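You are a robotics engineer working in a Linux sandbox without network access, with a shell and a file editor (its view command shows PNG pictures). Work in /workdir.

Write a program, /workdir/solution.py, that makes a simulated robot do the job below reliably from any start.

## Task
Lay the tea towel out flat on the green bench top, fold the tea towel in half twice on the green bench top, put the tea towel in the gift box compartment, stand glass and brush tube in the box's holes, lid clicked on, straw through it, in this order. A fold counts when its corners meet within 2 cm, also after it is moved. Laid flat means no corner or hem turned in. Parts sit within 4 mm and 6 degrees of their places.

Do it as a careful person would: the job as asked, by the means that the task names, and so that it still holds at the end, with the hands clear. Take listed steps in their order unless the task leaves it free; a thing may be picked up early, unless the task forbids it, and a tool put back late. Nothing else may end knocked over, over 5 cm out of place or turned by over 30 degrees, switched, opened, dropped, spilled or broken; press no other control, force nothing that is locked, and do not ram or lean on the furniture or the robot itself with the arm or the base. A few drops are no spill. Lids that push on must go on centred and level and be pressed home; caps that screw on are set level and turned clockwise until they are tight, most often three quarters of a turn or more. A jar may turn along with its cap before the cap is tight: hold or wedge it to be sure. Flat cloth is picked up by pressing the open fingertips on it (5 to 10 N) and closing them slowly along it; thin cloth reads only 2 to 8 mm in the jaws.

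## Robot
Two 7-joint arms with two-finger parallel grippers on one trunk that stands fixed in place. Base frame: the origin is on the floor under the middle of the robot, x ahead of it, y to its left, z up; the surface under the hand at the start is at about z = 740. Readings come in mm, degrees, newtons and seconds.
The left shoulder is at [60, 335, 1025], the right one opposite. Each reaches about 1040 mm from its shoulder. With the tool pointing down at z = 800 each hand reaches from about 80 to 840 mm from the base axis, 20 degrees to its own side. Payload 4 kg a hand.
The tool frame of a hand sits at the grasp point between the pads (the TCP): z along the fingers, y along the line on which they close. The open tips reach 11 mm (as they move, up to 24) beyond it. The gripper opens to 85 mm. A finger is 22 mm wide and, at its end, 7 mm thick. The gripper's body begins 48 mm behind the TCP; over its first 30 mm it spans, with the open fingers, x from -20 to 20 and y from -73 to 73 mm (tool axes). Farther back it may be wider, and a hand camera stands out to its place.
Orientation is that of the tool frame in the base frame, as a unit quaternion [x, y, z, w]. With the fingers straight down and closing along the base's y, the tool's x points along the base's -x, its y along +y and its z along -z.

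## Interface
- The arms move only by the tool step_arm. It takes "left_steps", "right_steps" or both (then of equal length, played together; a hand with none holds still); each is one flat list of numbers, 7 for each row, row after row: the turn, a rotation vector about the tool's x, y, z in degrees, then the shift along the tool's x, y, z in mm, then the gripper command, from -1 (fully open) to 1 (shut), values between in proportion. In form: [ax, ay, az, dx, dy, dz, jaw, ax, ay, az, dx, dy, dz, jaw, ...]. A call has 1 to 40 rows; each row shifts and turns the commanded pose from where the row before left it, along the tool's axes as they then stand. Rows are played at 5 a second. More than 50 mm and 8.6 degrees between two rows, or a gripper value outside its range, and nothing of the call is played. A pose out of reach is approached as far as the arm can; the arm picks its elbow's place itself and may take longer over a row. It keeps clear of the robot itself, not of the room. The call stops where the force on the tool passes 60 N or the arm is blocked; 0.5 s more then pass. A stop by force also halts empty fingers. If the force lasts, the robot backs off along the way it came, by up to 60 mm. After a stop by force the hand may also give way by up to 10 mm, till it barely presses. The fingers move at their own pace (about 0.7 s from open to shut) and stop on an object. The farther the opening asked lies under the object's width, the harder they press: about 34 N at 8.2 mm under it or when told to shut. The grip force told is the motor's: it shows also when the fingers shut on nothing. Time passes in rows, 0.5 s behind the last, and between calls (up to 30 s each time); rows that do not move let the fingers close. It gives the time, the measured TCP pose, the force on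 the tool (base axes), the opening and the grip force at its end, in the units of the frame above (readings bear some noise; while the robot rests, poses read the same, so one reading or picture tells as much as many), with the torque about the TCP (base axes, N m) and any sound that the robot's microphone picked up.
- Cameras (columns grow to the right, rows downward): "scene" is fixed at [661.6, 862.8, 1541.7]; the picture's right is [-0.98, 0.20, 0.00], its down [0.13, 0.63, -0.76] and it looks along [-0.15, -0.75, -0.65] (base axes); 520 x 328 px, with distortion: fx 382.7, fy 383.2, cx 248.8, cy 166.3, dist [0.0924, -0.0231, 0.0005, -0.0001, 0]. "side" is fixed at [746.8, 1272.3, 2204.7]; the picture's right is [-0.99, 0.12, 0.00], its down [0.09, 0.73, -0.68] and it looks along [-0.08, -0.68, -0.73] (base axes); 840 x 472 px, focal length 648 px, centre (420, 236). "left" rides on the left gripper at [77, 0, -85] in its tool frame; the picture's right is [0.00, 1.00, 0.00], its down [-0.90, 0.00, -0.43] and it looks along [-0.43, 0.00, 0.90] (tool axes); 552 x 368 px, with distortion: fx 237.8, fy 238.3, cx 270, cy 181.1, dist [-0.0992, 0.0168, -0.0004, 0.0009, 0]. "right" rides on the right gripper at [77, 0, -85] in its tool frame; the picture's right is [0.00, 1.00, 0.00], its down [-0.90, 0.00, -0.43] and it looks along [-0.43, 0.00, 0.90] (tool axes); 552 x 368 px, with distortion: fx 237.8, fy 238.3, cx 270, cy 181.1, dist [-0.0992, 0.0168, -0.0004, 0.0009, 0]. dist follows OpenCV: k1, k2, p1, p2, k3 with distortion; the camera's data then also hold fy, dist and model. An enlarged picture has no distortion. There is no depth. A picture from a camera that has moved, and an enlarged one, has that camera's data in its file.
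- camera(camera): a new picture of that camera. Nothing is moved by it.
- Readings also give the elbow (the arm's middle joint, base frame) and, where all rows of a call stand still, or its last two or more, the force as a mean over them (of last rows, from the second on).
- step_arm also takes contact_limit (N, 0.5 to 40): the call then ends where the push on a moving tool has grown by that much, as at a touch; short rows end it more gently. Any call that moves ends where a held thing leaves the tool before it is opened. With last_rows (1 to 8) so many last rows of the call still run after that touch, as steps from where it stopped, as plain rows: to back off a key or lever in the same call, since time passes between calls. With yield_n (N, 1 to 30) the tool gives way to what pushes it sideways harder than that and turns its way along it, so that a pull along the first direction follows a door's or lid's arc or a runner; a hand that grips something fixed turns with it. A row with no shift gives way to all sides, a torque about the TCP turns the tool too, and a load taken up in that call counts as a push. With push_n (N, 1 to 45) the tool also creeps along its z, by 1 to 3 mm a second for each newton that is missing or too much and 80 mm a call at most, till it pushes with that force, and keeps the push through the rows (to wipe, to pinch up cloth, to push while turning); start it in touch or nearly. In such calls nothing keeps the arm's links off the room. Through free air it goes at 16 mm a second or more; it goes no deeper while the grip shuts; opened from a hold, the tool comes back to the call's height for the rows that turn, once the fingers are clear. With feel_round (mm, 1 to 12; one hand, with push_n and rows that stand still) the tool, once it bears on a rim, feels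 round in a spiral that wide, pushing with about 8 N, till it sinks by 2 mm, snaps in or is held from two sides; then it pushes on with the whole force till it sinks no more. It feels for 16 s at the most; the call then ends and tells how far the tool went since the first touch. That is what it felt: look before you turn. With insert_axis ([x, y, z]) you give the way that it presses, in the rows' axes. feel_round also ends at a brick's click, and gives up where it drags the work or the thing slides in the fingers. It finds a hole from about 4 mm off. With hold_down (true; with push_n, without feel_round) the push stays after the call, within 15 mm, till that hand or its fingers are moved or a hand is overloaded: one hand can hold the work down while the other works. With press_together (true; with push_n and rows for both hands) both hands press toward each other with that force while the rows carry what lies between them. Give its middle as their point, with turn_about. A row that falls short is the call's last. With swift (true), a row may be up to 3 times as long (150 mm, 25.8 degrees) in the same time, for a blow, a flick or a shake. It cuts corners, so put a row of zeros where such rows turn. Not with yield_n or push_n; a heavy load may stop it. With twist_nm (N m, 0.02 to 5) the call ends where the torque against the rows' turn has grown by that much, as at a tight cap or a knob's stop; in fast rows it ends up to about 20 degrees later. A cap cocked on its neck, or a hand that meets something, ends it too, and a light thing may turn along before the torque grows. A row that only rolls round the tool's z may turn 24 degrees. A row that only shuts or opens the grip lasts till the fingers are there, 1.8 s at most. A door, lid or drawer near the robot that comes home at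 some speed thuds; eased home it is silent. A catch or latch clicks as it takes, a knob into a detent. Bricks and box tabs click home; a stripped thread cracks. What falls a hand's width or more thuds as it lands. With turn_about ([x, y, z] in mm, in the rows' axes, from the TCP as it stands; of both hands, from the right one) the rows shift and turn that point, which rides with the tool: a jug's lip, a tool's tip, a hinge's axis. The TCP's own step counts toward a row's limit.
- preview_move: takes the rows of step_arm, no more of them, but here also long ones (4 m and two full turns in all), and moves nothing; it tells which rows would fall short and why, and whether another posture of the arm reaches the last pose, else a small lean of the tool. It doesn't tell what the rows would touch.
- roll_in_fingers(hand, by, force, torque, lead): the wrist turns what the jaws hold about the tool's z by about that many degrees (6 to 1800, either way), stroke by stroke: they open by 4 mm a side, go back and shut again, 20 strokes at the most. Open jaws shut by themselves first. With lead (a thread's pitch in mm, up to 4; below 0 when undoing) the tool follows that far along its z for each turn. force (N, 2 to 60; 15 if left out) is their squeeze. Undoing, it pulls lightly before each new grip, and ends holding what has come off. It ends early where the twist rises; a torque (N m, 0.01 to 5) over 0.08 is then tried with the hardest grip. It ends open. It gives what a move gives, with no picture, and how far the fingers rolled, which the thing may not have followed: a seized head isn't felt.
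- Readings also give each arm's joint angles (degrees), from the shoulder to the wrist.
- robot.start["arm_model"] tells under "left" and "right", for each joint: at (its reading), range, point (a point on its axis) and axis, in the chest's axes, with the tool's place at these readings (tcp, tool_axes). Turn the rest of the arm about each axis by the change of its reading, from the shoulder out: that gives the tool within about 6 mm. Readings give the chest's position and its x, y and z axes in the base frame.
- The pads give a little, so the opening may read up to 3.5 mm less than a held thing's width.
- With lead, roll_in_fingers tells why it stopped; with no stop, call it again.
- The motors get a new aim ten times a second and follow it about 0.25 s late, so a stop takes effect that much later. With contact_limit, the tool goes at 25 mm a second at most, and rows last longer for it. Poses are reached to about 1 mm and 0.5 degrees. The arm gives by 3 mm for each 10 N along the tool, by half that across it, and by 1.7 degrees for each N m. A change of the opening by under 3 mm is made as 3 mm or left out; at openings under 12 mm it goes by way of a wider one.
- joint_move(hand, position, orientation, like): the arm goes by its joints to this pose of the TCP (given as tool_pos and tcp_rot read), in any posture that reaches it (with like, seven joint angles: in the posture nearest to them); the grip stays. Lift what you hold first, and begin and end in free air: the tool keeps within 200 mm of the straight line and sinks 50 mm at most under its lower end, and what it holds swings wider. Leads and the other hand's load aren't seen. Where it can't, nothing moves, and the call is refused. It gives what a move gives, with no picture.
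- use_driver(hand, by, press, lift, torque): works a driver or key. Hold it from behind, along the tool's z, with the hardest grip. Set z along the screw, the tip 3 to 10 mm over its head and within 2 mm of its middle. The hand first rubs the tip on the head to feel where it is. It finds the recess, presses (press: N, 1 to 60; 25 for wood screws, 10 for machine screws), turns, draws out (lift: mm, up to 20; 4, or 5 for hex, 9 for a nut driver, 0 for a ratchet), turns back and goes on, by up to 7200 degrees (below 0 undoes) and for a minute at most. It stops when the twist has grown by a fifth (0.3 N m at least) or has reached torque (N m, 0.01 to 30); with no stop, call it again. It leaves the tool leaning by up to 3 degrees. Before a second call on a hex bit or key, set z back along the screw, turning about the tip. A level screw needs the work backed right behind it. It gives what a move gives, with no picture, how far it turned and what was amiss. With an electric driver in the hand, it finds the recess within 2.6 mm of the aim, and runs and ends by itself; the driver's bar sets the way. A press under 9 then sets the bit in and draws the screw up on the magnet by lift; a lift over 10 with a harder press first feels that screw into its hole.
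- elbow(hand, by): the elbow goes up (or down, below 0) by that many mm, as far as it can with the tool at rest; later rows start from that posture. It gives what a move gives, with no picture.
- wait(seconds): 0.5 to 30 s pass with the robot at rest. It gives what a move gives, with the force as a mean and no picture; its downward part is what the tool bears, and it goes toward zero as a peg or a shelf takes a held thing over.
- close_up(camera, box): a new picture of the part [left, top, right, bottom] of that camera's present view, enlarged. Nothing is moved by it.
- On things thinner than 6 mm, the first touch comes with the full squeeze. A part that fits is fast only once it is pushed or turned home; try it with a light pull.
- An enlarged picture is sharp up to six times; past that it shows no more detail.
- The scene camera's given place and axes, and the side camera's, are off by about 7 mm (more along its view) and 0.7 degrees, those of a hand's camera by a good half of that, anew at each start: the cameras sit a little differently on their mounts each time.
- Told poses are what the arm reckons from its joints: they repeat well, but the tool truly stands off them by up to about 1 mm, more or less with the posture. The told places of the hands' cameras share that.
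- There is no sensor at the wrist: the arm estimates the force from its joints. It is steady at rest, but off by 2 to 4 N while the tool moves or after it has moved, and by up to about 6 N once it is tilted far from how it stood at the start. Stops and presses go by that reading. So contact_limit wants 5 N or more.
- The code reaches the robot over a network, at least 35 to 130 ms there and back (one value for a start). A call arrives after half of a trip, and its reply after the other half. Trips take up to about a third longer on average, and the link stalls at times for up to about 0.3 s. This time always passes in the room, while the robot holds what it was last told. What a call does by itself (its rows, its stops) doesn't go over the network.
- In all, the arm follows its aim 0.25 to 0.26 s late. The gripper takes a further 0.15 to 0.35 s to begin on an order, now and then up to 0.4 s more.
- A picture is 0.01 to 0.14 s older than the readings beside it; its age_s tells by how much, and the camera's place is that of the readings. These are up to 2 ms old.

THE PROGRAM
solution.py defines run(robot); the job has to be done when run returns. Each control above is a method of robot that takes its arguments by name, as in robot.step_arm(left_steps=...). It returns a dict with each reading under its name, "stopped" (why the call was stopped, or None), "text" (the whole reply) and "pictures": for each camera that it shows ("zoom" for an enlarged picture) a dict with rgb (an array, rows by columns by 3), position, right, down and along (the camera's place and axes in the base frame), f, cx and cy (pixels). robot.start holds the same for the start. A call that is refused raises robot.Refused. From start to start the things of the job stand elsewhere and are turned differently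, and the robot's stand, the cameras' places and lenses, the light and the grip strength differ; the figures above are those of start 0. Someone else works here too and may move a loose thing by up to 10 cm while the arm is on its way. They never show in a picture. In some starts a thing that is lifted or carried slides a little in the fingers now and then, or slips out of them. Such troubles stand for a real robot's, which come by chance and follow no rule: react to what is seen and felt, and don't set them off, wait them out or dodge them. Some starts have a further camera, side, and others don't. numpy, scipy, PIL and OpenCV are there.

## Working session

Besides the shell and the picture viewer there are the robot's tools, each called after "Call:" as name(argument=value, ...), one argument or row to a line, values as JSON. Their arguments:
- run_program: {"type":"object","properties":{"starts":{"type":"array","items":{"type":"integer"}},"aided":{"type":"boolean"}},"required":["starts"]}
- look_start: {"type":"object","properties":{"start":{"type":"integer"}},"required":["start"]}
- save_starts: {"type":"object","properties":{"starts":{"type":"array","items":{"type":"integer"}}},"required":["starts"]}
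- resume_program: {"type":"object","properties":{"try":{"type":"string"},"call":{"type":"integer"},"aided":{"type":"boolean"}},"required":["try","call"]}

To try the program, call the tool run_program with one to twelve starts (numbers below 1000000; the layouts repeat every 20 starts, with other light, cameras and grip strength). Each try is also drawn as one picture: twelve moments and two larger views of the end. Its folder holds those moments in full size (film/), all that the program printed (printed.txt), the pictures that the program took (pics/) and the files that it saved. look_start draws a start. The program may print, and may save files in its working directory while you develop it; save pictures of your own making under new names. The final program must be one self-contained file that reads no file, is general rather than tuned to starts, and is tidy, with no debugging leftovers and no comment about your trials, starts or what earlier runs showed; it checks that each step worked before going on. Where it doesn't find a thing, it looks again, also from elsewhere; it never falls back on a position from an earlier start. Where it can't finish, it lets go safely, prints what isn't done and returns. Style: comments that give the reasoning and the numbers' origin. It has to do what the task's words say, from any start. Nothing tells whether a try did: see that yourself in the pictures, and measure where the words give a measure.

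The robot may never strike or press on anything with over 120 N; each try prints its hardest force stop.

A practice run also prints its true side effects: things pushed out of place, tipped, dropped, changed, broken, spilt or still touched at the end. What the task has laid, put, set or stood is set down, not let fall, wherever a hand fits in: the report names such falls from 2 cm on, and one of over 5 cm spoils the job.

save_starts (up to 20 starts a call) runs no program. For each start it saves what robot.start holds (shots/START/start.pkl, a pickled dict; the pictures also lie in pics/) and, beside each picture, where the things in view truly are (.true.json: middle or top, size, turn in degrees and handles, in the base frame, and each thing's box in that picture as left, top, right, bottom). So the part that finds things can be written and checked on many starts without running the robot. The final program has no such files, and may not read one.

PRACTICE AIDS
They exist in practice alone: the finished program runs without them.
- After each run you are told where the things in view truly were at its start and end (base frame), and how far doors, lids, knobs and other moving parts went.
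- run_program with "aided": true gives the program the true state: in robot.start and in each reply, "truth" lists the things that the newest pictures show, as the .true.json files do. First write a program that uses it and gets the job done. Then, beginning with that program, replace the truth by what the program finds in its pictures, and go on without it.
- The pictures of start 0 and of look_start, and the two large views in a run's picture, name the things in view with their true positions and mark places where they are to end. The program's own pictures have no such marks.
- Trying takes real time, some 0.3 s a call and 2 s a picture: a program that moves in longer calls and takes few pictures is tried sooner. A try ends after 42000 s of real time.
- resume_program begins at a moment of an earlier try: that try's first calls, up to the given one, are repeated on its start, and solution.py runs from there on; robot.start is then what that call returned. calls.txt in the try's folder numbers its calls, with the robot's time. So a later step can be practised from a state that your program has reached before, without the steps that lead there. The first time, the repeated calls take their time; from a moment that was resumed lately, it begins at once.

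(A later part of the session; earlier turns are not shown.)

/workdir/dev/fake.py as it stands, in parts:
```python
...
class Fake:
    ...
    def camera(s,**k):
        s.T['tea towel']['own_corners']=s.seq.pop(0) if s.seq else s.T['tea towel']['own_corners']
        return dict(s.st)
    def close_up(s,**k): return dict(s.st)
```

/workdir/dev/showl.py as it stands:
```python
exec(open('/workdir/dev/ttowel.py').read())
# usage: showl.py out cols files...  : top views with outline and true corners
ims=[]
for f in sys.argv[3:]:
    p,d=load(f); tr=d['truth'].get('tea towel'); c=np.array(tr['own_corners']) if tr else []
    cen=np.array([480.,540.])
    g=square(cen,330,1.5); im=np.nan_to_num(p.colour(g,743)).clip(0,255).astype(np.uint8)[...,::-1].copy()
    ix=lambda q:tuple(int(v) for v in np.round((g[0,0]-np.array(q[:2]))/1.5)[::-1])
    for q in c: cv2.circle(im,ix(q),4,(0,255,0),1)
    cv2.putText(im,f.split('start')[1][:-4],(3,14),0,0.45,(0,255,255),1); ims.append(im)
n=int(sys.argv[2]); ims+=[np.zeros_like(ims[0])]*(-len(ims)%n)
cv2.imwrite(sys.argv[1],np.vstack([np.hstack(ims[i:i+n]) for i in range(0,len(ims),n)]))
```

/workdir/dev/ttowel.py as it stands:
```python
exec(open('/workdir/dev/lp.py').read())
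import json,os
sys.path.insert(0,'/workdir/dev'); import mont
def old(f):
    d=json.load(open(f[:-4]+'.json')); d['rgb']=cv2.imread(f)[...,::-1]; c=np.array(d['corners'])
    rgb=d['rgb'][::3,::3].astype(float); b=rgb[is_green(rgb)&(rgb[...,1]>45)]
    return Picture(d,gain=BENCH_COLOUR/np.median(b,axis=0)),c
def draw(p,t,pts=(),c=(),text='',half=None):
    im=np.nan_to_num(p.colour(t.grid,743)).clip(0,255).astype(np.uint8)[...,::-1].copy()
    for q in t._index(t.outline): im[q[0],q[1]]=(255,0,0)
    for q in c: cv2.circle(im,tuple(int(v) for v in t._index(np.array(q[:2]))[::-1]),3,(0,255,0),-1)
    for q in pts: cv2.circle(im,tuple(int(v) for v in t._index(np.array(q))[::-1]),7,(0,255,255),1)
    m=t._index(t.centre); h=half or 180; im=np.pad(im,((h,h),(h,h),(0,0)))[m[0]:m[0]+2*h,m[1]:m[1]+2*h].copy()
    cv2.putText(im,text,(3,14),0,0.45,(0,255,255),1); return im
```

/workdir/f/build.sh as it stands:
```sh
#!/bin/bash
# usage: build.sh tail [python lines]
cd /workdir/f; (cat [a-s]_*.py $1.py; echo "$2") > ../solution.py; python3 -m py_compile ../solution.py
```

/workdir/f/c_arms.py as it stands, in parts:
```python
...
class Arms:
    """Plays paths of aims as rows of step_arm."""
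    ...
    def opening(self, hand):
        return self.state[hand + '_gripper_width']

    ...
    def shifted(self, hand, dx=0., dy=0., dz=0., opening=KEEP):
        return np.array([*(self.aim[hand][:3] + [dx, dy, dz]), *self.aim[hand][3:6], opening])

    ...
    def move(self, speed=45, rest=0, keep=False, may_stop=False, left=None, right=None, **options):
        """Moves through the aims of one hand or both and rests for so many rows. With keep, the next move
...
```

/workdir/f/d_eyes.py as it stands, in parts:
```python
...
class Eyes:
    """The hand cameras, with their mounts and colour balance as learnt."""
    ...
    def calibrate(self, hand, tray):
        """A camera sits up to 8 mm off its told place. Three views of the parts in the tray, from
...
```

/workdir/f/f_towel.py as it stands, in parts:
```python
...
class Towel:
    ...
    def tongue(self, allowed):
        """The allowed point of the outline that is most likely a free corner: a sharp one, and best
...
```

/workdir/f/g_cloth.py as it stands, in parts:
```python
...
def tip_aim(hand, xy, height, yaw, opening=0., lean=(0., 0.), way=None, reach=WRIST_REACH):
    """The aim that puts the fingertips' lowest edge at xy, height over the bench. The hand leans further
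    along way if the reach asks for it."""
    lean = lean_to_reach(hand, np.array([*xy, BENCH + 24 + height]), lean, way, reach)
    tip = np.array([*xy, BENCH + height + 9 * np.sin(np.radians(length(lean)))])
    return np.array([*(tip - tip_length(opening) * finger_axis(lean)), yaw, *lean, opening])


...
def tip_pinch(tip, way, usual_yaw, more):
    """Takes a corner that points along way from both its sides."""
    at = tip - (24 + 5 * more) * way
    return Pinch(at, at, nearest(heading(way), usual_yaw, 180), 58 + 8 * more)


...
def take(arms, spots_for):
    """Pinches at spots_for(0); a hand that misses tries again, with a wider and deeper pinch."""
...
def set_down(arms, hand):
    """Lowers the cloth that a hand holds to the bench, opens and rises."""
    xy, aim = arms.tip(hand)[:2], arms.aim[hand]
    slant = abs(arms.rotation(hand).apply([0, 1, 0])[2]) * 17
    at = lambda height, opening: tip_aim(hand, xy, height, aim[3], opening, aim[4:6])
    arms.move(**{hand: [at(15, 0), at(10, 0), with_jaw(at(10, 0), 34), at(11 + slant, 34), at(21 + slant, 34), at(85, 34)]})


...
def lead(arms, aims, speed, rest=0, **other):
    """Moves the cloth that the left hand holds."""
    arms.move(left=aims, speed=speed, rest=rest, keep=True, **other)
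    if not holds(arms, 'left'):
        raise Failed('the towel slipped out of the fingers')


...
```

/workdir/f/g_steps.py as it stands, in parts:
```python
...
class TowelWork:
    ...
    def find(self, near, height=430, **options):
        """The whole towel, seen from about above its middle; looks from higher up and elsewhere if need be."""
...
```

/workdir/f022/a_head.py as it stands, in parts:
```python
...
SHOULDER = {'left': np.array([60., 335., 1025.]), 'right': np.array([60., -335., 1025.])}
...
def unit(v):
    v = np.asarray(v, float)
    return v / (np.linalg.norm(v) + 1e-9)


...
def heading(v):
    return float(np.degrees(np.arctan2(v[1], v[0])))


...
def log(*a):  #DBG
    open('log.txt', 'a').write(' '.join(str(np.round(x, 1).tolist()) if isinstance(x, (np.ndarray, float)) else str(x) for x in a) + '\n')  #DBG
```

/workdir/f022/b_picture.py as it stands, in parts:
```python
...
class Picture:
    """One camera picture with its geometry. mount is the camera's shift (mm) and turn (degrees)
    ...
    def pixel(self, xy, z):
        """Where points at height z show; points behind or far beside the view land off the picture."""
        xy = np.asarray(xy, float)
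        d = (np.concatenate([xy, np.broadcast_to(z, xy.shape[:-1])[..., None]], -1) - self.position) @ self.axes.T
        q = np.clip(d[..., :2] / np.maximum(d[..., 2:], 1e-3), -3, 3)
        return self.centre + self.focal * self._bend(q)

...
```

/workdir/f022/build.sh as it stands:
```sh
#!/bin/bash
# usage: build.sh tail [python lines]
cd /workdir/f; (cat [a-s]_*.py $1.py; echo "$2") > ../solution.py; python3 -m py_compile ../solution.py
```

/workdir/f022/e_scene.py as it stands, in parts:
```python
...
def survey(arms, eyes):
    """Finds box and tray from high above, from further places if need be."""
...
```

```bash
cd /workdir && R=runs/023_start; python3 dev/showl.py /tmp/a.png 4 ${R}0/s{33,35,36,38,40,42,44,46,48,49,50,51}_*.png; grep -vE "^(calib|survey|  TEXT)" ${R}6/log.txt | cut -c1-150 | grep -E "PINCH|LONG|THIRD|FAILED|true" | sed -n '1,75p' | sed 's/     true/T/; s/lean.*F/F/'
```

```text
T [[502, 554, 743], [498, 468, 741], [312, 367, 741], [459, 485, 771]] open 0.22 top 799.0 sides [86, 211, 190, 85] diag 266 52
  PINCH left OK [343.1, 361.3] yaw 190 W 58 F 13.8 w 2.4
T [[409, 556, 751], [609, 534, 741], [697, 777, 788], [678, 739, 741]] open 0.36 top 809.0 sides [201, 262, 63, 325] diag 364 216
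LONG 389 [410.1, 559.9]
T [[409, 556, 750], [609, 534, 741], [742, 793, 771], [678, 739, 741]] open 0.39 top 786.0 sides [201, 292, 88, 325] diag 409 216
  PINCH left OK [426.7, 566.2] yaw 208 W 58 F 7.5 w 2.1
T [[701, 786, 777], [611, 616, 769], [544, 535, 741], [591, 544, 769]] open 0.31 top 797.0 sides [192, 108, 55, 265] diag 298 74
LONG 343 [531.7, 511.0]
T [[736, 807, 778], [612, 616, 768], [544, 535, 741], [591, 544, 769]] open 0.32 top 796.0 sides [227, 109, 55, 300] diag 334 75
  PINCH left OK [532.9, 699.5] yaw 159 W 58 F 10.2 w 3.5
T [[523, 729, 741], [778, 834, 752], [570, 646, 741], [648, 529, 741]] open 0.37 top 802.0 sides [275, 280, 140, 235] diag 95 331
LONG 295 [653.9, 511.1]
T [[524, 730, 741], [779, 837, 741], [571, 647, 741], [650, 529, 741]] open 0.4 top 787.0 sides [276, 281, 142, 237] diag 95 333
  PINCH left OK [595.5, 648.2] yaw 191 W 58 F 6.2 w 2.8
T [[525, 435, 754], [493, 532, 744], [699, 783, 780], [645, 627, 741]] open 0.34 top 792.0 sides [102, 326, 169, 226] diag 389 179
LONG 408 [529.6, 436.7]
T [[525, 436, 754], [494, 532, 744], [740, 805, 751], [645, 627, 741]] open 0.36 top 782.0 sides [101, 367, 202, 225] diag 427 178
  PINCH left OK [518.8, 455.4] yaw 283 W 58 F 6.0 w 2.1
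T [[703, 783, 778], [629, 785, 753], [577, 428, 747], [492, 604, 741]] open 0.44 top 801.0 sides [78, 360, 195, 279] diag 377 227
LONG 395 [581.6, 427.1]
T [[698, 802, 760], [630, 786, 752], [577, 427, 747], [492, 605, 741]] open 0.47 top 766.0 sides [70, 362, 197, 285] diag 394 227
  PINCH left OK [592.6, 443.6] yaw 233 W 58 F 8.7 w 2.8
T [[561, 476, 741], [467, 584, 743], [700, 784, 789], [625, 713, 745]] open 0.46 top 797.0 sides [143, 310, 112, 245] diag 341 203
LONG 376 [561.8, 457.5]
T [[564, 477, 741], [468, 583, 743], [702, 781, 781], [620, 716, 744]] open 0.46 top 781.0 sides [143, 308, 110, 245] diag 336 201
  PINCH left OK [492.3, 583.2] yaw 186 W 58 F 8.4 w 2.8
T [[606, 619, 768], [698, 782, 785], [509, 504, 745], [467, 497, 757]] open 0.44 top 785.0 sides [187, 338, 44, 185] diag 152 367
LONG 401 [450.6, 499.2]
T [[608, 621, 766], [753, 825, 753], [510, 504, 745], [467, 497, 757]] open 0.46 top 769.0 sides [250, 402, 45, 187] diag 154 435
  PINCH left MISS [462.4, 514.3] yaw 248 W 58 F 11.7 w 0.7
  PINCH left OK [464.3, 518.9] yaw 248 W 66 F 12.9 w 2.4
T [[545, 452, 747], [568, 478, 763], [715, 797, 755], [690, 788, 785]] open 0.34 top 786.0 sides [38, 351, 40, 367] diag 384 333
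LONG 385 [504.0, 478.1]
T [[548, 454, 747], [570, 480, 764], [720, 792, 747], [702, 811, 771]] open 0.36 top 784.0 sides [38, 346, 35, 389] diag 379 356
  PINCH left OK [544.8, 476.8] yaw 278 W 58 F 11.2 w 7.7
T [[704, 785, 776], [492, 698, 746], [522, 430, 741], [602, 454, 747]] open 0.43 top 791.0 sides [231, 269, 83, 347] diag 400 267
LONG 421 [510.2, 432.9]
T [[716, 841, 780], [491, 697, 746], [522, 430, 741], [602, 454, 747]] open 0.45 top 791.0 sides [269, 268, 83, 404] diag 456 267
  PINCH left OK [517.4, 454.5] yaw 268 W 58 F 5.2 w 2.1
T [[483, 502, 741], [564, 648, 741], [701, 777, 769], [609, 670, 753]] open 0.35 top 813.0 sides [166, 190, 142, 210] diag 352 51
LONG 376 [486.0, 500.7]
T [[483, 502, 741], [564, 648, 741], [715, 786, 778], [610, 673, 754]] open 0.37 top 783.0 sides [166, 207, 156, 213] diag 368 53
  PINCH left OK [500.8, 517.4] yaw 218 W 58 F 12.5 w 2.8
T [[700, 776, 768], [654, 689, 742], [400, 503, 745], [622, 538, 741]] open 0.53 top 785.0 sides [101, 314, 224, 251] diag 406 154
LONG 432 [401.0, 503.8]
T [[758, 823, 783], [654, 689, 742], [400, 503, 746], [622, 538, 741]] open 0.55 top 783.0 sides [174, 314, 224, 318] diag 481 154
  PINCH left OK [417.4, 516.6] yaw 216 W 58 F 11.1 w 3.1
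T [[442, 487, 744], [521, 528, 756], [703, 783, 767], [639, 611, 760]] open 0.39 top 793.0 sides [89, 313, 183, 233] diag 395 144
LONG 415 [441.7, 487.4]
T [[442, 487, 743], [522, 529, 757], [721, 780, 759], [640, 613, 760]] open 0.4 top 769.0 sides [91, 320, 185, 235] diag 404 144
  PINCH left OK [453.6, 506.7] yaw 240 W 58 F 2.5 w 3.1
T [[707, 795, 796], [541, 711, 742], [604, 433, 750], [460, 594, 741]] open 0.48 top 796.0 sides [193, 285, 216, 323] diag 379 142
LONG 376 [586.3, 446.3]
T [[766, 873, 762], [541, 711, 742], [604, 433, 750], [460, 594, 741]] open 0.5 top 772.0 sides [277, 285, 216, 414] diag 469 142
  PINCH left OK [484.8, 592.5] yaw 173 W 58 F 5.7 w 2.4
T [[539, 472, 751], [428, 495, 742], [721, 594, 745], [705, 787, 773]] open 0.51 top 787.0 sides [113, 309, 195, 356] diag 219 403
LONG 420 [428.5, 494.7]
T [[541, 473, 750], [427, 495, 743], [725, 596, 746], [737, 822, 747]] open 0.52 top 768.0 sides [116, 314, 226, 400] diag 221 450
  PINCH left OK [712.8, 616.7] yaw 125 W 58 F 4.9 w 2.8
T [[578, 501, 743], [604, 491, 743], [719, 810, 804], [684, 642, 754]] open 0.34 top 804.0 sides [27, 344, 178, 176] diag 345 171
LONG 408 [457.7, 483.6]
T [[578, 501, 743], [604, 491, 743], [705, 843, 747], [684, 642, 753]] open 0.35 top 775.0 sides [27, 366, 202, 176] diag 364 171
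  PINCH left OK [583.8, 504.2] yaw 145 W 58 F 8.3 w 2.8
T [[549, 702, 756], [717, 809, 797], [542, 634, 741], [445, 426, 754]] open 0.43 top 797.0 sides [203, 253, 229, 294] diag 69 471
LONG 460 [440.0, 429.8]
  PINCH right OK [458.0, 455.0] yaw -126 W 58 F 3.3 w 2.4
T [[547, 639, 741], [297, 771, 747], [521, 415, 741], [331, 296, 765]] open 0.57 top 773.0 sides [282, 420, 225, 406] diag 225 476
THIRD [547.5, 639.0] 396 [-0.5, 0.0]
  PINCH left OK [517.3, 631.0] yaw 235 W 52 F 5.9 w 2.4
FAILED the towel does not lie flat ['File "solution.py", line 1023, in lay_flat']
T [[575, 722, 741], [284, 717, 741], [305, 281, 745], [591, 306, 748]] open 0.97 top 757.0 sides [291, 436, 287, 416] diag 517 513
  PINCH right OK [321.9, 305.4] yaw -87 W 52 F 4.7 w 3.1
  PINCH left OK [304.6, 692.4] yaw 273 W 52 F 6.4 w 2.8
T [[579, 727, 741], [285, 727, 741], [281, 313, 752], [556, 293, 750]] open 0.93 top 764.0 sides [294, 414, 275, 434] diag 510 511
T [[634, 727, 741], [340, 735, 741], [323, 309, 745], [610, 294, 749]] open 0.99 top 751.0 sides [294, 426, 287, 433] diag 521 517
```

View /tmp/a.png

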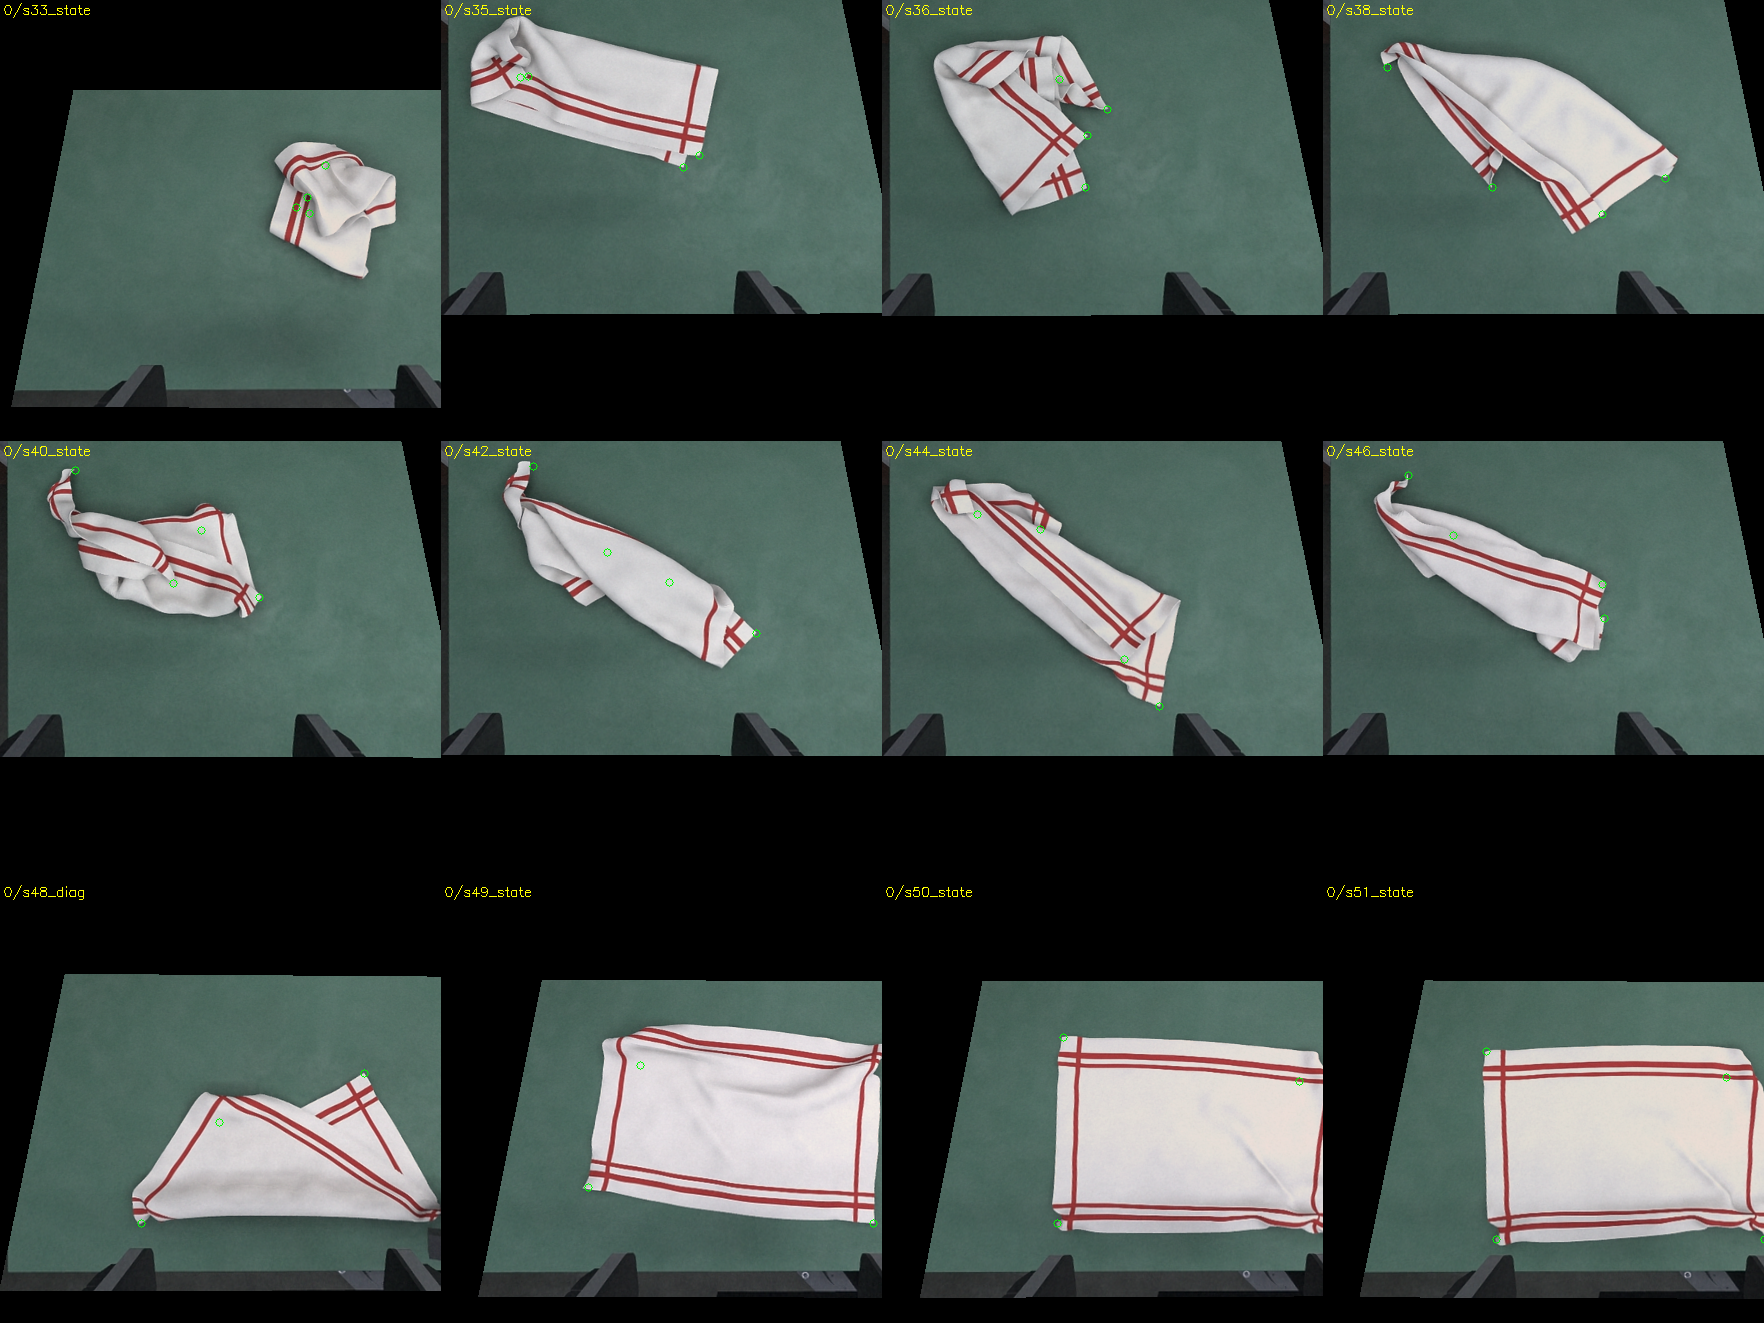

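```bash
cd /workdir && R=runs/023_start; ls ${R}6/*.png | tr '\n' ' ' | sed 's/runs.023_start6.//g' | cut -c1-900; python3 dev/showl.py /tmp/a.png 4 ${R}6/s{11,13,15,17,19,21,23,25,27,29,31,33}_*.png
```

```text
film.png s01_survey.png s02_insert.png s03_survey.png s04_calib.png s05_calib.png s06_calib.png s07_calib.png s08_calib.png s09_calib.png s10_edge.png s11_state.png s12_tail.png s13_state.png s14_tail.png s15_state.png s16_tail.png s17_state.png s18_tail.png s19_state.png s20_tail.png s21_state.png s22_tail.png s23_state.png s24_tail.png s25_state.png s26_tail.png s27_state.png s28_tail.png s29_state.png s30_tail.png s31_state.png s32_tail.png s33_state.png s34_tail.png s35_state.png s36_tail.png s37_state.png s38_tail.png s39_state.png s40_tail.png s41_state.png s42_tail.png s43_diag.png s44_survey.png s45_insert.png s46_survey.png s47_box.png s48_state.png s49_state.png s50_state.png s51_fold1.png s52_end.png s53_end.png s54_end.png s55_end.png s56_end.png s57_survey.png s58_insert.png s59_survey.png s60_box.png s61_state.png s62_state.png s63_tail.png s64_state.png s65_tail.png s66_st
```

View /tmp/a.png

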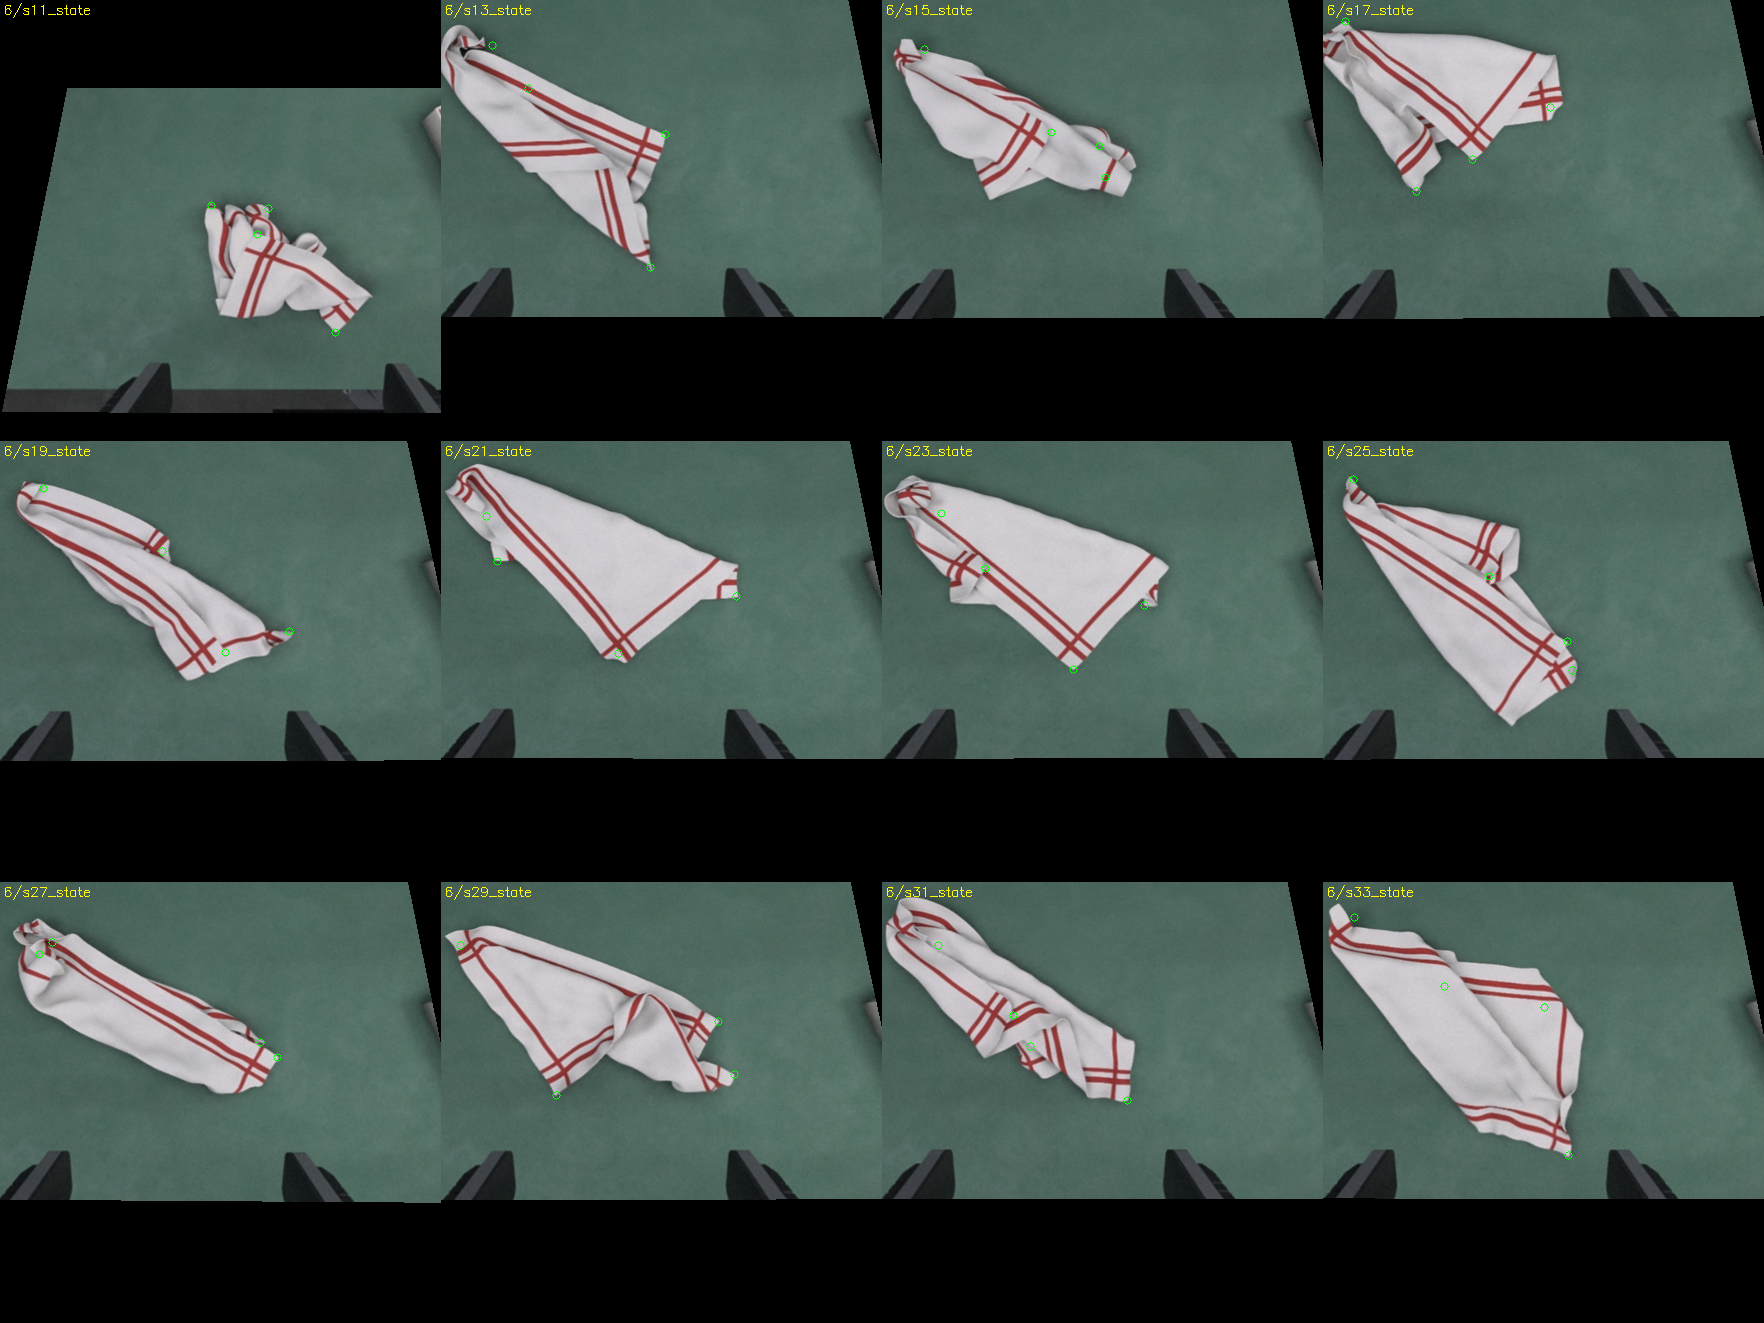

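View /workdir/runs/023_start6/film.png

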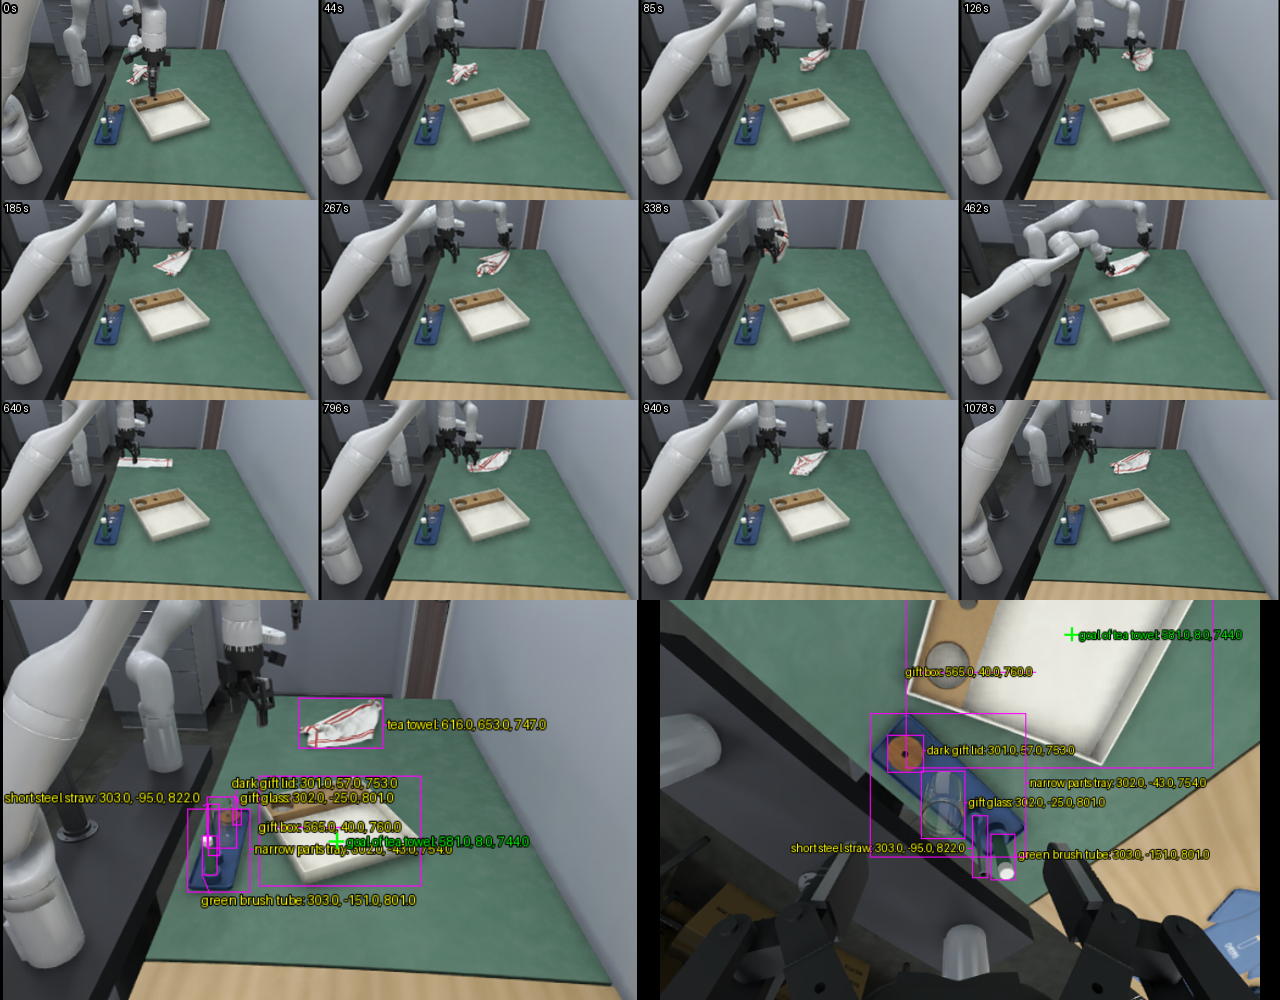

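```bash
cd /workdir && ls runs/023_start6/film; sed -n 20,50p runs/023_start6/calls.txt | cut -c1-150; for k in 0 1 2 3 4 6 8 9 10 11 13 15; do echo -n "$k: "; grep -E "^(LONG|FAILED|FOLD1)" runs/023_start$k/log.txt | awk '{printf "%s ", ($1=="LONG")?$2:$1}'; echo; done
```

```text
00_0s.png
01_44s.png
02_85s.png
03_126s.png
04_185s.png
05_267s.png
06_338s.png
07_462s.png
08_640s.png
09_796s.png
10_940s.png
11_1078s.png
20 39.6 s step_arm
21 39.7 s close_up
22 44.1 s step_arm
23 44.7 s close_up
24 47.2 s step_arm
25 48.2 s step_arm
26 49.5 s step_arm
27 52.6 s step_arm
28 56.4 s step_arm
29 61.2 s step_arm
30 63.5 s step_arm
31 63.6 s close_up
32 66.2 s step_arm
33 68.8 s step_arm
34 69.0 s close_up
35 71.5 s step_arm
36 72.5 s step_arm
37 73.5 s step_arm
38 76.1 s step_arm
39 80.4 s step_arm
40 85.2 s step_arm
41 87.5 s step_arm
42 87.6 s close_up
43 90.3 s step_arm
44 92.9 s step_arm
45 93.0 s close_up
46 95.5 s step_arm
47 96.5 s step_arm
48 97.5 s step_arm
49 100.2 s step_arm
50 104.8 s step_arm
0: 507 FOLD1 FAILED 303 431 301 406 422 359 464 471 421 453 FAILED FAILED 
1: 493 FOLD1 
2: 499 FOLD1 FAILED 361 370 377 371 368 269 347 357 366 325 315 281 345 398 0 358 FAILED 347 424 375 474 FAILED 
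3: 495 FOLD1 FAILED 0 301 347 387 408 329 361 349 FAILED 379 390 379 281 387 409 362 400 FAILED 
4: 407 382 423 304 300 382 410 356 479 FOLD1 FAILED 306 482 FOLD1 FAILED 309 390 336 425 370 407 367 456 380 373 440 371 373 387 393 328 FAILED 
6: 389 343 295 408 395 376 401 385 421 376 432 415 376 420 408 460 FAILED FOLD1 FAILED 398 359 350 408 354 372 396 0 302 428 422 415 426 436 404 FAILED 
8: 506 FOLD1 
9: 361 388 454 FOLD1 FAILED 
10: 485 FOLD1 FAILED FAILED 0 311 448 414 410 373 482 355 324 394 414 428 501 428 378 332 FAILED 
11: 438 422 397 377 333 395 411 480 FOLD1 FAILED 
13: 420 399 366 381 463 FOLD1 FAILED 
15: 417 407 421 383 395 492 FOLD1 FAILED 378 353 359 341 FAILED FAILED 
```

```bash
cd /workdir && cat > f/t_exp1.py <<'E'
def prepare(arms, eyes):
    box, tray = survey(arms, eyes)
    eyes.calibrate('left', tray.centre)
    return box, tray

def shot(robot, tag, camera, box=None):
    r = robot.close_up(camera=camera, box=box) if box else robot.camera(camera=camera)
    d = next(iter(r['pictures'].values())); cv2.imwrite(f'x_{tag}.png', d['rgb'][..., ::-1])
    t = {t['name']: t for t in r.get('truth', [])}.get('tea towel')
    return t and np.array(t['own_corners'])

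def run(robot):
    try:
        arms = Arms(robot); eyes = Eyes(arms)
        box, tray = prepare(arms, eyes)
        w = TowelWork(arms, eyes, box, tray)
        w.aside[1] -= 150
        sc = Picture(robot.start['pictures']['scene'])
        near = (w.edge + 210, 450)
        for n in range(4):
            towel = w.find(near, tag='state'); near = (w.edge + 350, 600)
            tip, way = towel.tongue(w.in_reach)
            log('TIP off', towel.true is not None and np.linalg.norm(towel.true[:, :2] - tip, axis=1).round())
            take(arms, lambda more: {'left': tip_pinch(tip, way, 200, more)})
            def rep(tag):
                shot(robot, f'{n}{tag}_f', 'left', [176, 168, 376, 367])
                t = arms.tip('left'); u, v = sc.pixel(t[:2], (t[2] + 740) / 2)
                u, v = int(np.clip(u, 120, 400)), int(np.clip(v, 120, 208))
                c = shot(robot, f'{n}{tag}_s', 'scene', [u - 120, v - 120, u + 120, v + 120])
                log('  R', n, tag, 'w', arms.opening('left'), c is not None and [np.linalg.norm(c - t, axis=1).round().tolist(), (t[2] - c[:, 2]).round().tolist()])
            rep('a')
            start, end = np.array([w.edge + 130, w.y0 + 10]), np.array([min(w.edge + 490, 725), min(w.y0 + 560, 800)])
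            along = unit(end - start)
            high = lambda xy: tip_aim('left', xy, 548, 180 + heading(along), lean=30 * unit(xy - SHOULDER['left'][:2]))
            lead(arms, [arms.shifted('left', dz=100), high(start + 12 * along)], 45, rest=3)
            rep('b')
            if n % 2:
                arms.move(left=arms.shifted('left'), rest=15, keep=True); rep('c')
            lead(arms, tip_aim('left', end, 28, 180 + heading(along)), 38)
            rep('d')
            set_down(arms, 'left')
    except Exception: log('LOST', traceback.format_exc())
E
f/build.sh t_exp1
```

```text
(no output)
```

Call:
run_program(
  starts=[0,2,4,6,11,15],
  aided=true,
)

```text
start 0: the program ran to its end; ended at 142 s after 81 calls; force stops 0; side effects: none; picture: runs/024_start0/film.png
truly, at the start (base frame, mm): tea towel middle [381.0, 438.0, 765.0], its own corners [[478.0, 547.0, 762.0], [465.0, 467.0, 747.0], [316.0, 411.0, 777.0], [357.0, 493.0, 779.0]], 17% lying open; green bench top top [630.0, 230.0, 740.0], turned 90.0 degrees; gift box compartment top [529.0, -76.0, 744.0], turned -94.0 degrees; gift box middle [531.0, -40.0, 760.0], turned -94.0 degrees; gift glass middle [297.0, -28.0, 801.0], turned 91.0 degrees; short steel straw middle [298.0, -98.0, 822.0], turned 91.0 degrees; green brush tube middle [299.0, -154.0, 801.0], turned 91.0 degrees; dark gift lid middle [295.0, 54.0, 753.0], turned 91.0 degrees; narrow parts tray middle [297.0, -46.0, 754.0], turned -89.0 degrees
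truly, at the end (base frame, mm): tea towel middle [585.0, 553.0, 748.0], its own corners [[740.0, 764.0, 749.0], [622.0, 593.0, 756.0], [431.0, 363.0, 742.0], [594.0, 476.0, 741.0]], 43% lying open; green bench top top [630.0, 230.0, 740.0], turned 90.0 degrees; gift box compartment top [529.0, -76.0, 744.0], turned -94.0 degrees; gift box middle [531.0, -40.0, 760.0], turned -94.0 degrees; gift glass middle [297.0, -28.0, 801.0], turned 91.0 degrees; short steel straw middle [298.0, -98.0, 822.0], turned 91.0 degrees; green brush tube middle [299.0, -154.0, 801.0], turned 91.0 degrees; dark gift lid middle [295.0, 54.0, 753.0], turned 91.0 degrees; narrow parts tray middle [297.0, -46.0, 754.0], turned -89.0 degrees

start 2: the program ran to its end; ended at 129 s after 81 calls; force stops 0; side effects: none; picture: runs/024_start2/film.png
truly, at the start (base frame, mm): tea towel middle [440.0, 440.0, 765.0], its own corners [[537.0, 543.0, 748.0], [520.0, 448.0, 742.0], [348.0, 357.0, 741.0], [416.0, 488.0, 788.0]], 19% lying open; green bench top top [630.0, 280.0, 740.0], turned 90.0 degrees; gift box compartment top [649.0, 102.0, 744.0], turned 43.0 degrees; gift box middle [623.0, 77.0, 760.0], turned 43.0 degrees; gift glass middle [305.0, 35.0, 801.0], turned 87.0 degrees; short steel straw middle [301.0, -35.0, 822.0], turned 87.0 degrees; green brush tube middle [299.0, -91.0, 801.0], turned 87.0 degrees; dark gift lid middle [309.0, 117.0, 753.0], turned 87.0 degrees; narrow parts tray middle [304.0, 17.0, 754.0], turned -93.0 degrees
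truly, at the end (base frame, mm): tea towel middle [628.0, 652.0, 747.0], its own corners [[529.0, 446.0, 745.0], [484.0, 584.0, 741.0], [696.0, 841.0, 792.0], [648.0, 711.0, 741.0]], 51% lying open; green bench top top [630.0, 280.0, 740.0], turned 90.0 degrees; gift box compartment top [649.0, 102.0, 744.0], turned 43.0 degrees; gift box middle [623.0, 77.0, 760.0], turned 43.0 degrees; gift glass middle [305.0, 35.0, 801.0], turned 87.0 degrees; short steel straw middle [301.0, -35.0, 822.0], turned 87.0 degrees; green brush tube middle [299.0, -91.0, 801.0], turned 87.0 degrees; dark gift lid middle [309.0, 117.0, 753.0], turned 87.0 degrees; narrow parts tray middle [304.0, 17.0, 754.0], turned -93.0 degrees

start 4: the program ran to its end; ended at 123 s after 79 calls; force stops 0; side effects: none; picture: runs/024_start4/film.png
truly, at the start (base frame, mm): tea towel middle [502.0, 482.0, 760.0], its own corners [[609.0, 583.0, 765.0], [577.0, 494.0, 743.0], [408.0, 396.0, 741.0], [581.0, 525.0, 775.0]], 22% lying open; green bench top top [680.0, 280.0, 740.0], turned 90.0 degrees; gift box compartment top [653.0, -5.0, 744.0], turned -71.0 degrees; gift box middle [641.0, 29.0, 760.0], turned -71.0 degrees; gift glass middle [366.0, -46.0, 801.0], turned 89.0 degrees; short steel straw middle [365.0, -117.0, 822.0], turned 89.0 degrees; green brush tube middle [364.0, -172.0, 801.0], turned 89.0 degrees; dark gift lid middle [368.0, 35.0, 753.0], turned 89.0 degrees; narrow parts tray middle [366.0, -64.0, 754.0], turned -91.0 degrees
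truly, at the end (base frame, mm): tea towel middle [657.0, 689.0, 753.0], its own corners [[792.0, 860.0, 756.0], [754.0, 758.0, 752.0], [552.0, 487.0, 746.0], [611.0, 520.0, 757.0]], 34% lying open; green bench top top [680.0, 280.0, 740.0], turned 90.0 degrees; gift box compartment top [653.0, -5.0, 744.0], turned -71.0 degrees; gift box middle [641.0, 29.0, 760.0], turned -71.0 degrees; gift glass middle [366.0, -46.0, 801.0], turned 89.0 degrees; short steel straw middle [365.0, -117.0, 822.0], turned 89.0 degrees; green brush tube middle [364.0, -172.0, 801.0], turned 89.0 degrees; dark gift lid middle [368.0, 35.0, 753.0], turned 89.0 degrees; narrow parts tray middle [366.0, -64.0, 754.0], turned -91.0 degrees

start 6: the program ran to its end; ended at 143 s after 85 calls; force stops 0; side effects: none; picture: runs/024_start6/film.png
truly, at the start (base frame, mm): tea towel middle [412.0, 457.0, 762.0], its own corners [[502.0, 554.0, 743.0], [498.0, 468.0, 741.0], [312.0, 367.0, 741.0], [459.0, 485.0, 771.0]], 22% lying open; green bench top top [630.0, 280.0, 740.0], turned 90.0 degrees; gift box compartment top [581.0, 8.0, 744.0], turned -64.0 degrees; gift box middle [565.0, 40.0, 760.0], turned -64.0 degrees; gift glass middle [302.0, -25.0, 801.0], turned 91.0 degrees; short steel straw middle [303.0, -95.0, 822.0], turned 91.0 degrees; green brush tube middle [303.0, -151.0, 801.0], turned 91.0 degrees; dark gift lid middle [301.0, 57.0, 753.0], turned 91.0 degrees; narrow parts tray middle [302.0, -43.0, 754.0], turned -89.0 degrees
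truly, at the end (base frame, mm): tea towel middle [637.0, 675.0, 748.0], its own corners [[580.0, 429.0, 741.0], [582.0, 586.0, 741.0], [696.0, 784.0, 752.0], [661.0, 838.0, 741.0]], 43% lying open; green bench top top [630.0, 280.0, 740.0], turned 90.0 degrees; gift box compartment top [581.0, 8.0, 744.0], turned -64.0 degrees; gift box middle [565.0, 40.0, 760.0], turned -64.0 degrees; gift glass middle [302.0, -25.0, 801.0], turned 91.0 degrees; short steel straw middle [303.0, -95.0, 822.0], turned 91.0 degrees; green brush tube middle [303.0, -151.0, 801.0], turned 91.0 degrees; dark gift lid middle [301.0, 57.0, 753.0], turned 91.0 degrees; narrow parts tray middle [302.0, -43.0, 754.0], turned -89.0 degrees

start 11: the program ran to its end; ended at 134 s after 81 calls; force stops 0; side effects: none; picture: runs/024_start11/film.png
truly, at the start (base frame, mm): tea towel middle [402.0, 439.0, 764.0], its own corners [[496.0, 541.0, 749.0], [497.0, 487.0, 749.0], [367.0, 382.0, 820.0], [454.0, 518.0, 778.0]], 20% lying open; green bench top top [630.0, 230.0, 740.0], turned 90.0 degrees; gift box compartment top [594.0, 78.0, 744.0], turned 114.0 degrees; gift box middle [609.0, 45.0, 760.0], turned 114.0 degrees; gift glass middle [300.0, -78.0, 801.0], turned 92.0 degrees; short steel straw middle [302.0, -148.0, 822.0], turned 92.0 degrees; green brush tube middle [305.0, -204.0, 801.0], turned 92.0 degrees; dark gift lid middle [297.0, 4.0, 753.0], turned 92.0 degrees; narrow parts tray middle [300.0, -96.0, 754.0], turned -88.0 degrees
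truly, at the end (base frame, mm): tea towel middle [629.0, 719.0, 751.0], its own corners [[738.0, 779.0, 763.0], [712.0, 772.0, 767.0], [443.0, 572.0, 741.0], [527.0, 585.0, 780.0]], 35% lying open; green bench top top [630.0, 230.0, 740.0], turned 90.0 degrees; gift box compartment top [594.0, 78.0, 744.0], turned 114.0 degrees; gift box middle [609.0, 45.0, 760.0], turned 114.0 degrees; gift glass middle [300.0, -78.0, 801.0], turned 92.0 degrees; short steel straw middle [302.0, -148.0, 822.0], turned 92.0 degrees; green brush tube middle [305.0, -204.0, 801.0], turned 92.0 degrees; dark gift lid middle [297.0, 4.0, 753.0], turned 92.0 degrees; narrow parts tray middle [300.0, -96.0, 754.0], turned -88.0 degrees

start 15: the program ran to its end; ended at 128 s after 79 calls; force stops 0; side effects: none; picture: runs/024_start15/film.png
truly, at the start (base frame, mm): tea towel middle [411.0, 395.0, 761.0], its own corners [[540.0, 489.0, 760.0], [531.0, 405.0, 741.0], [334.0, 366.0, 741.0], [347.0, 464.0, 744.0]], 24% lying open; green bench top top [630.0, 230.0, 740.0], turned 90.0 degrees; gift box compartment top [587.0, 130.0, 744.0], turned 92.0 degrees; gift box middle [588.0, 94.0, 760.0], turned 92.0 degrees; gift glass middle [339.0, -64.0, 801.0], turned 90.0 degrees; short steel straw middle [340.0, -134.0, 822.0], turned 90.0 degrees; green brush tube middle [340.0, -190.0, 801.0], turned 90.0 degrees; dark gift lid middle [339.0, 18.0, 753.0], turned 90.0 degrees; narrow parts tray middle [339.0, -82.0, 754.0], turned -90.0 degrees
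truly, at the end (base frame, mm): tea towel middle [594.0, 656.0, 748.0], its own corners [[517.0, 500.0, 744.0], [470.0, 466.0, 741.0], [652.0, 603.0, 753.0], [720.0, 790.0, 763.0]], 46% lying open; green bench top top [630.0, 230.0, 740.0], turned 90.0 degrees; gift box compartment top [587.0, 130.0, 744.0], turned 92.0 degrees; gift box middle [588.0, 94.0, 760.0], turned 92.0 degrees; gift glass middle [339.0, -64.0, 801.0], turned 90.0 degrees; short steel straw middle [340.0, -134.0, 822.0], turned 90.0 degrees; green brush tube middle [340.0, -190.0, 801.0], turned 90.0 degrees; dark gift lid middle [339.0, 18.0, 753.0], turned 90.0 degrees; narrow parts tray middle [339.0, -82.0, 754.0], turned -90.0 degrees
```

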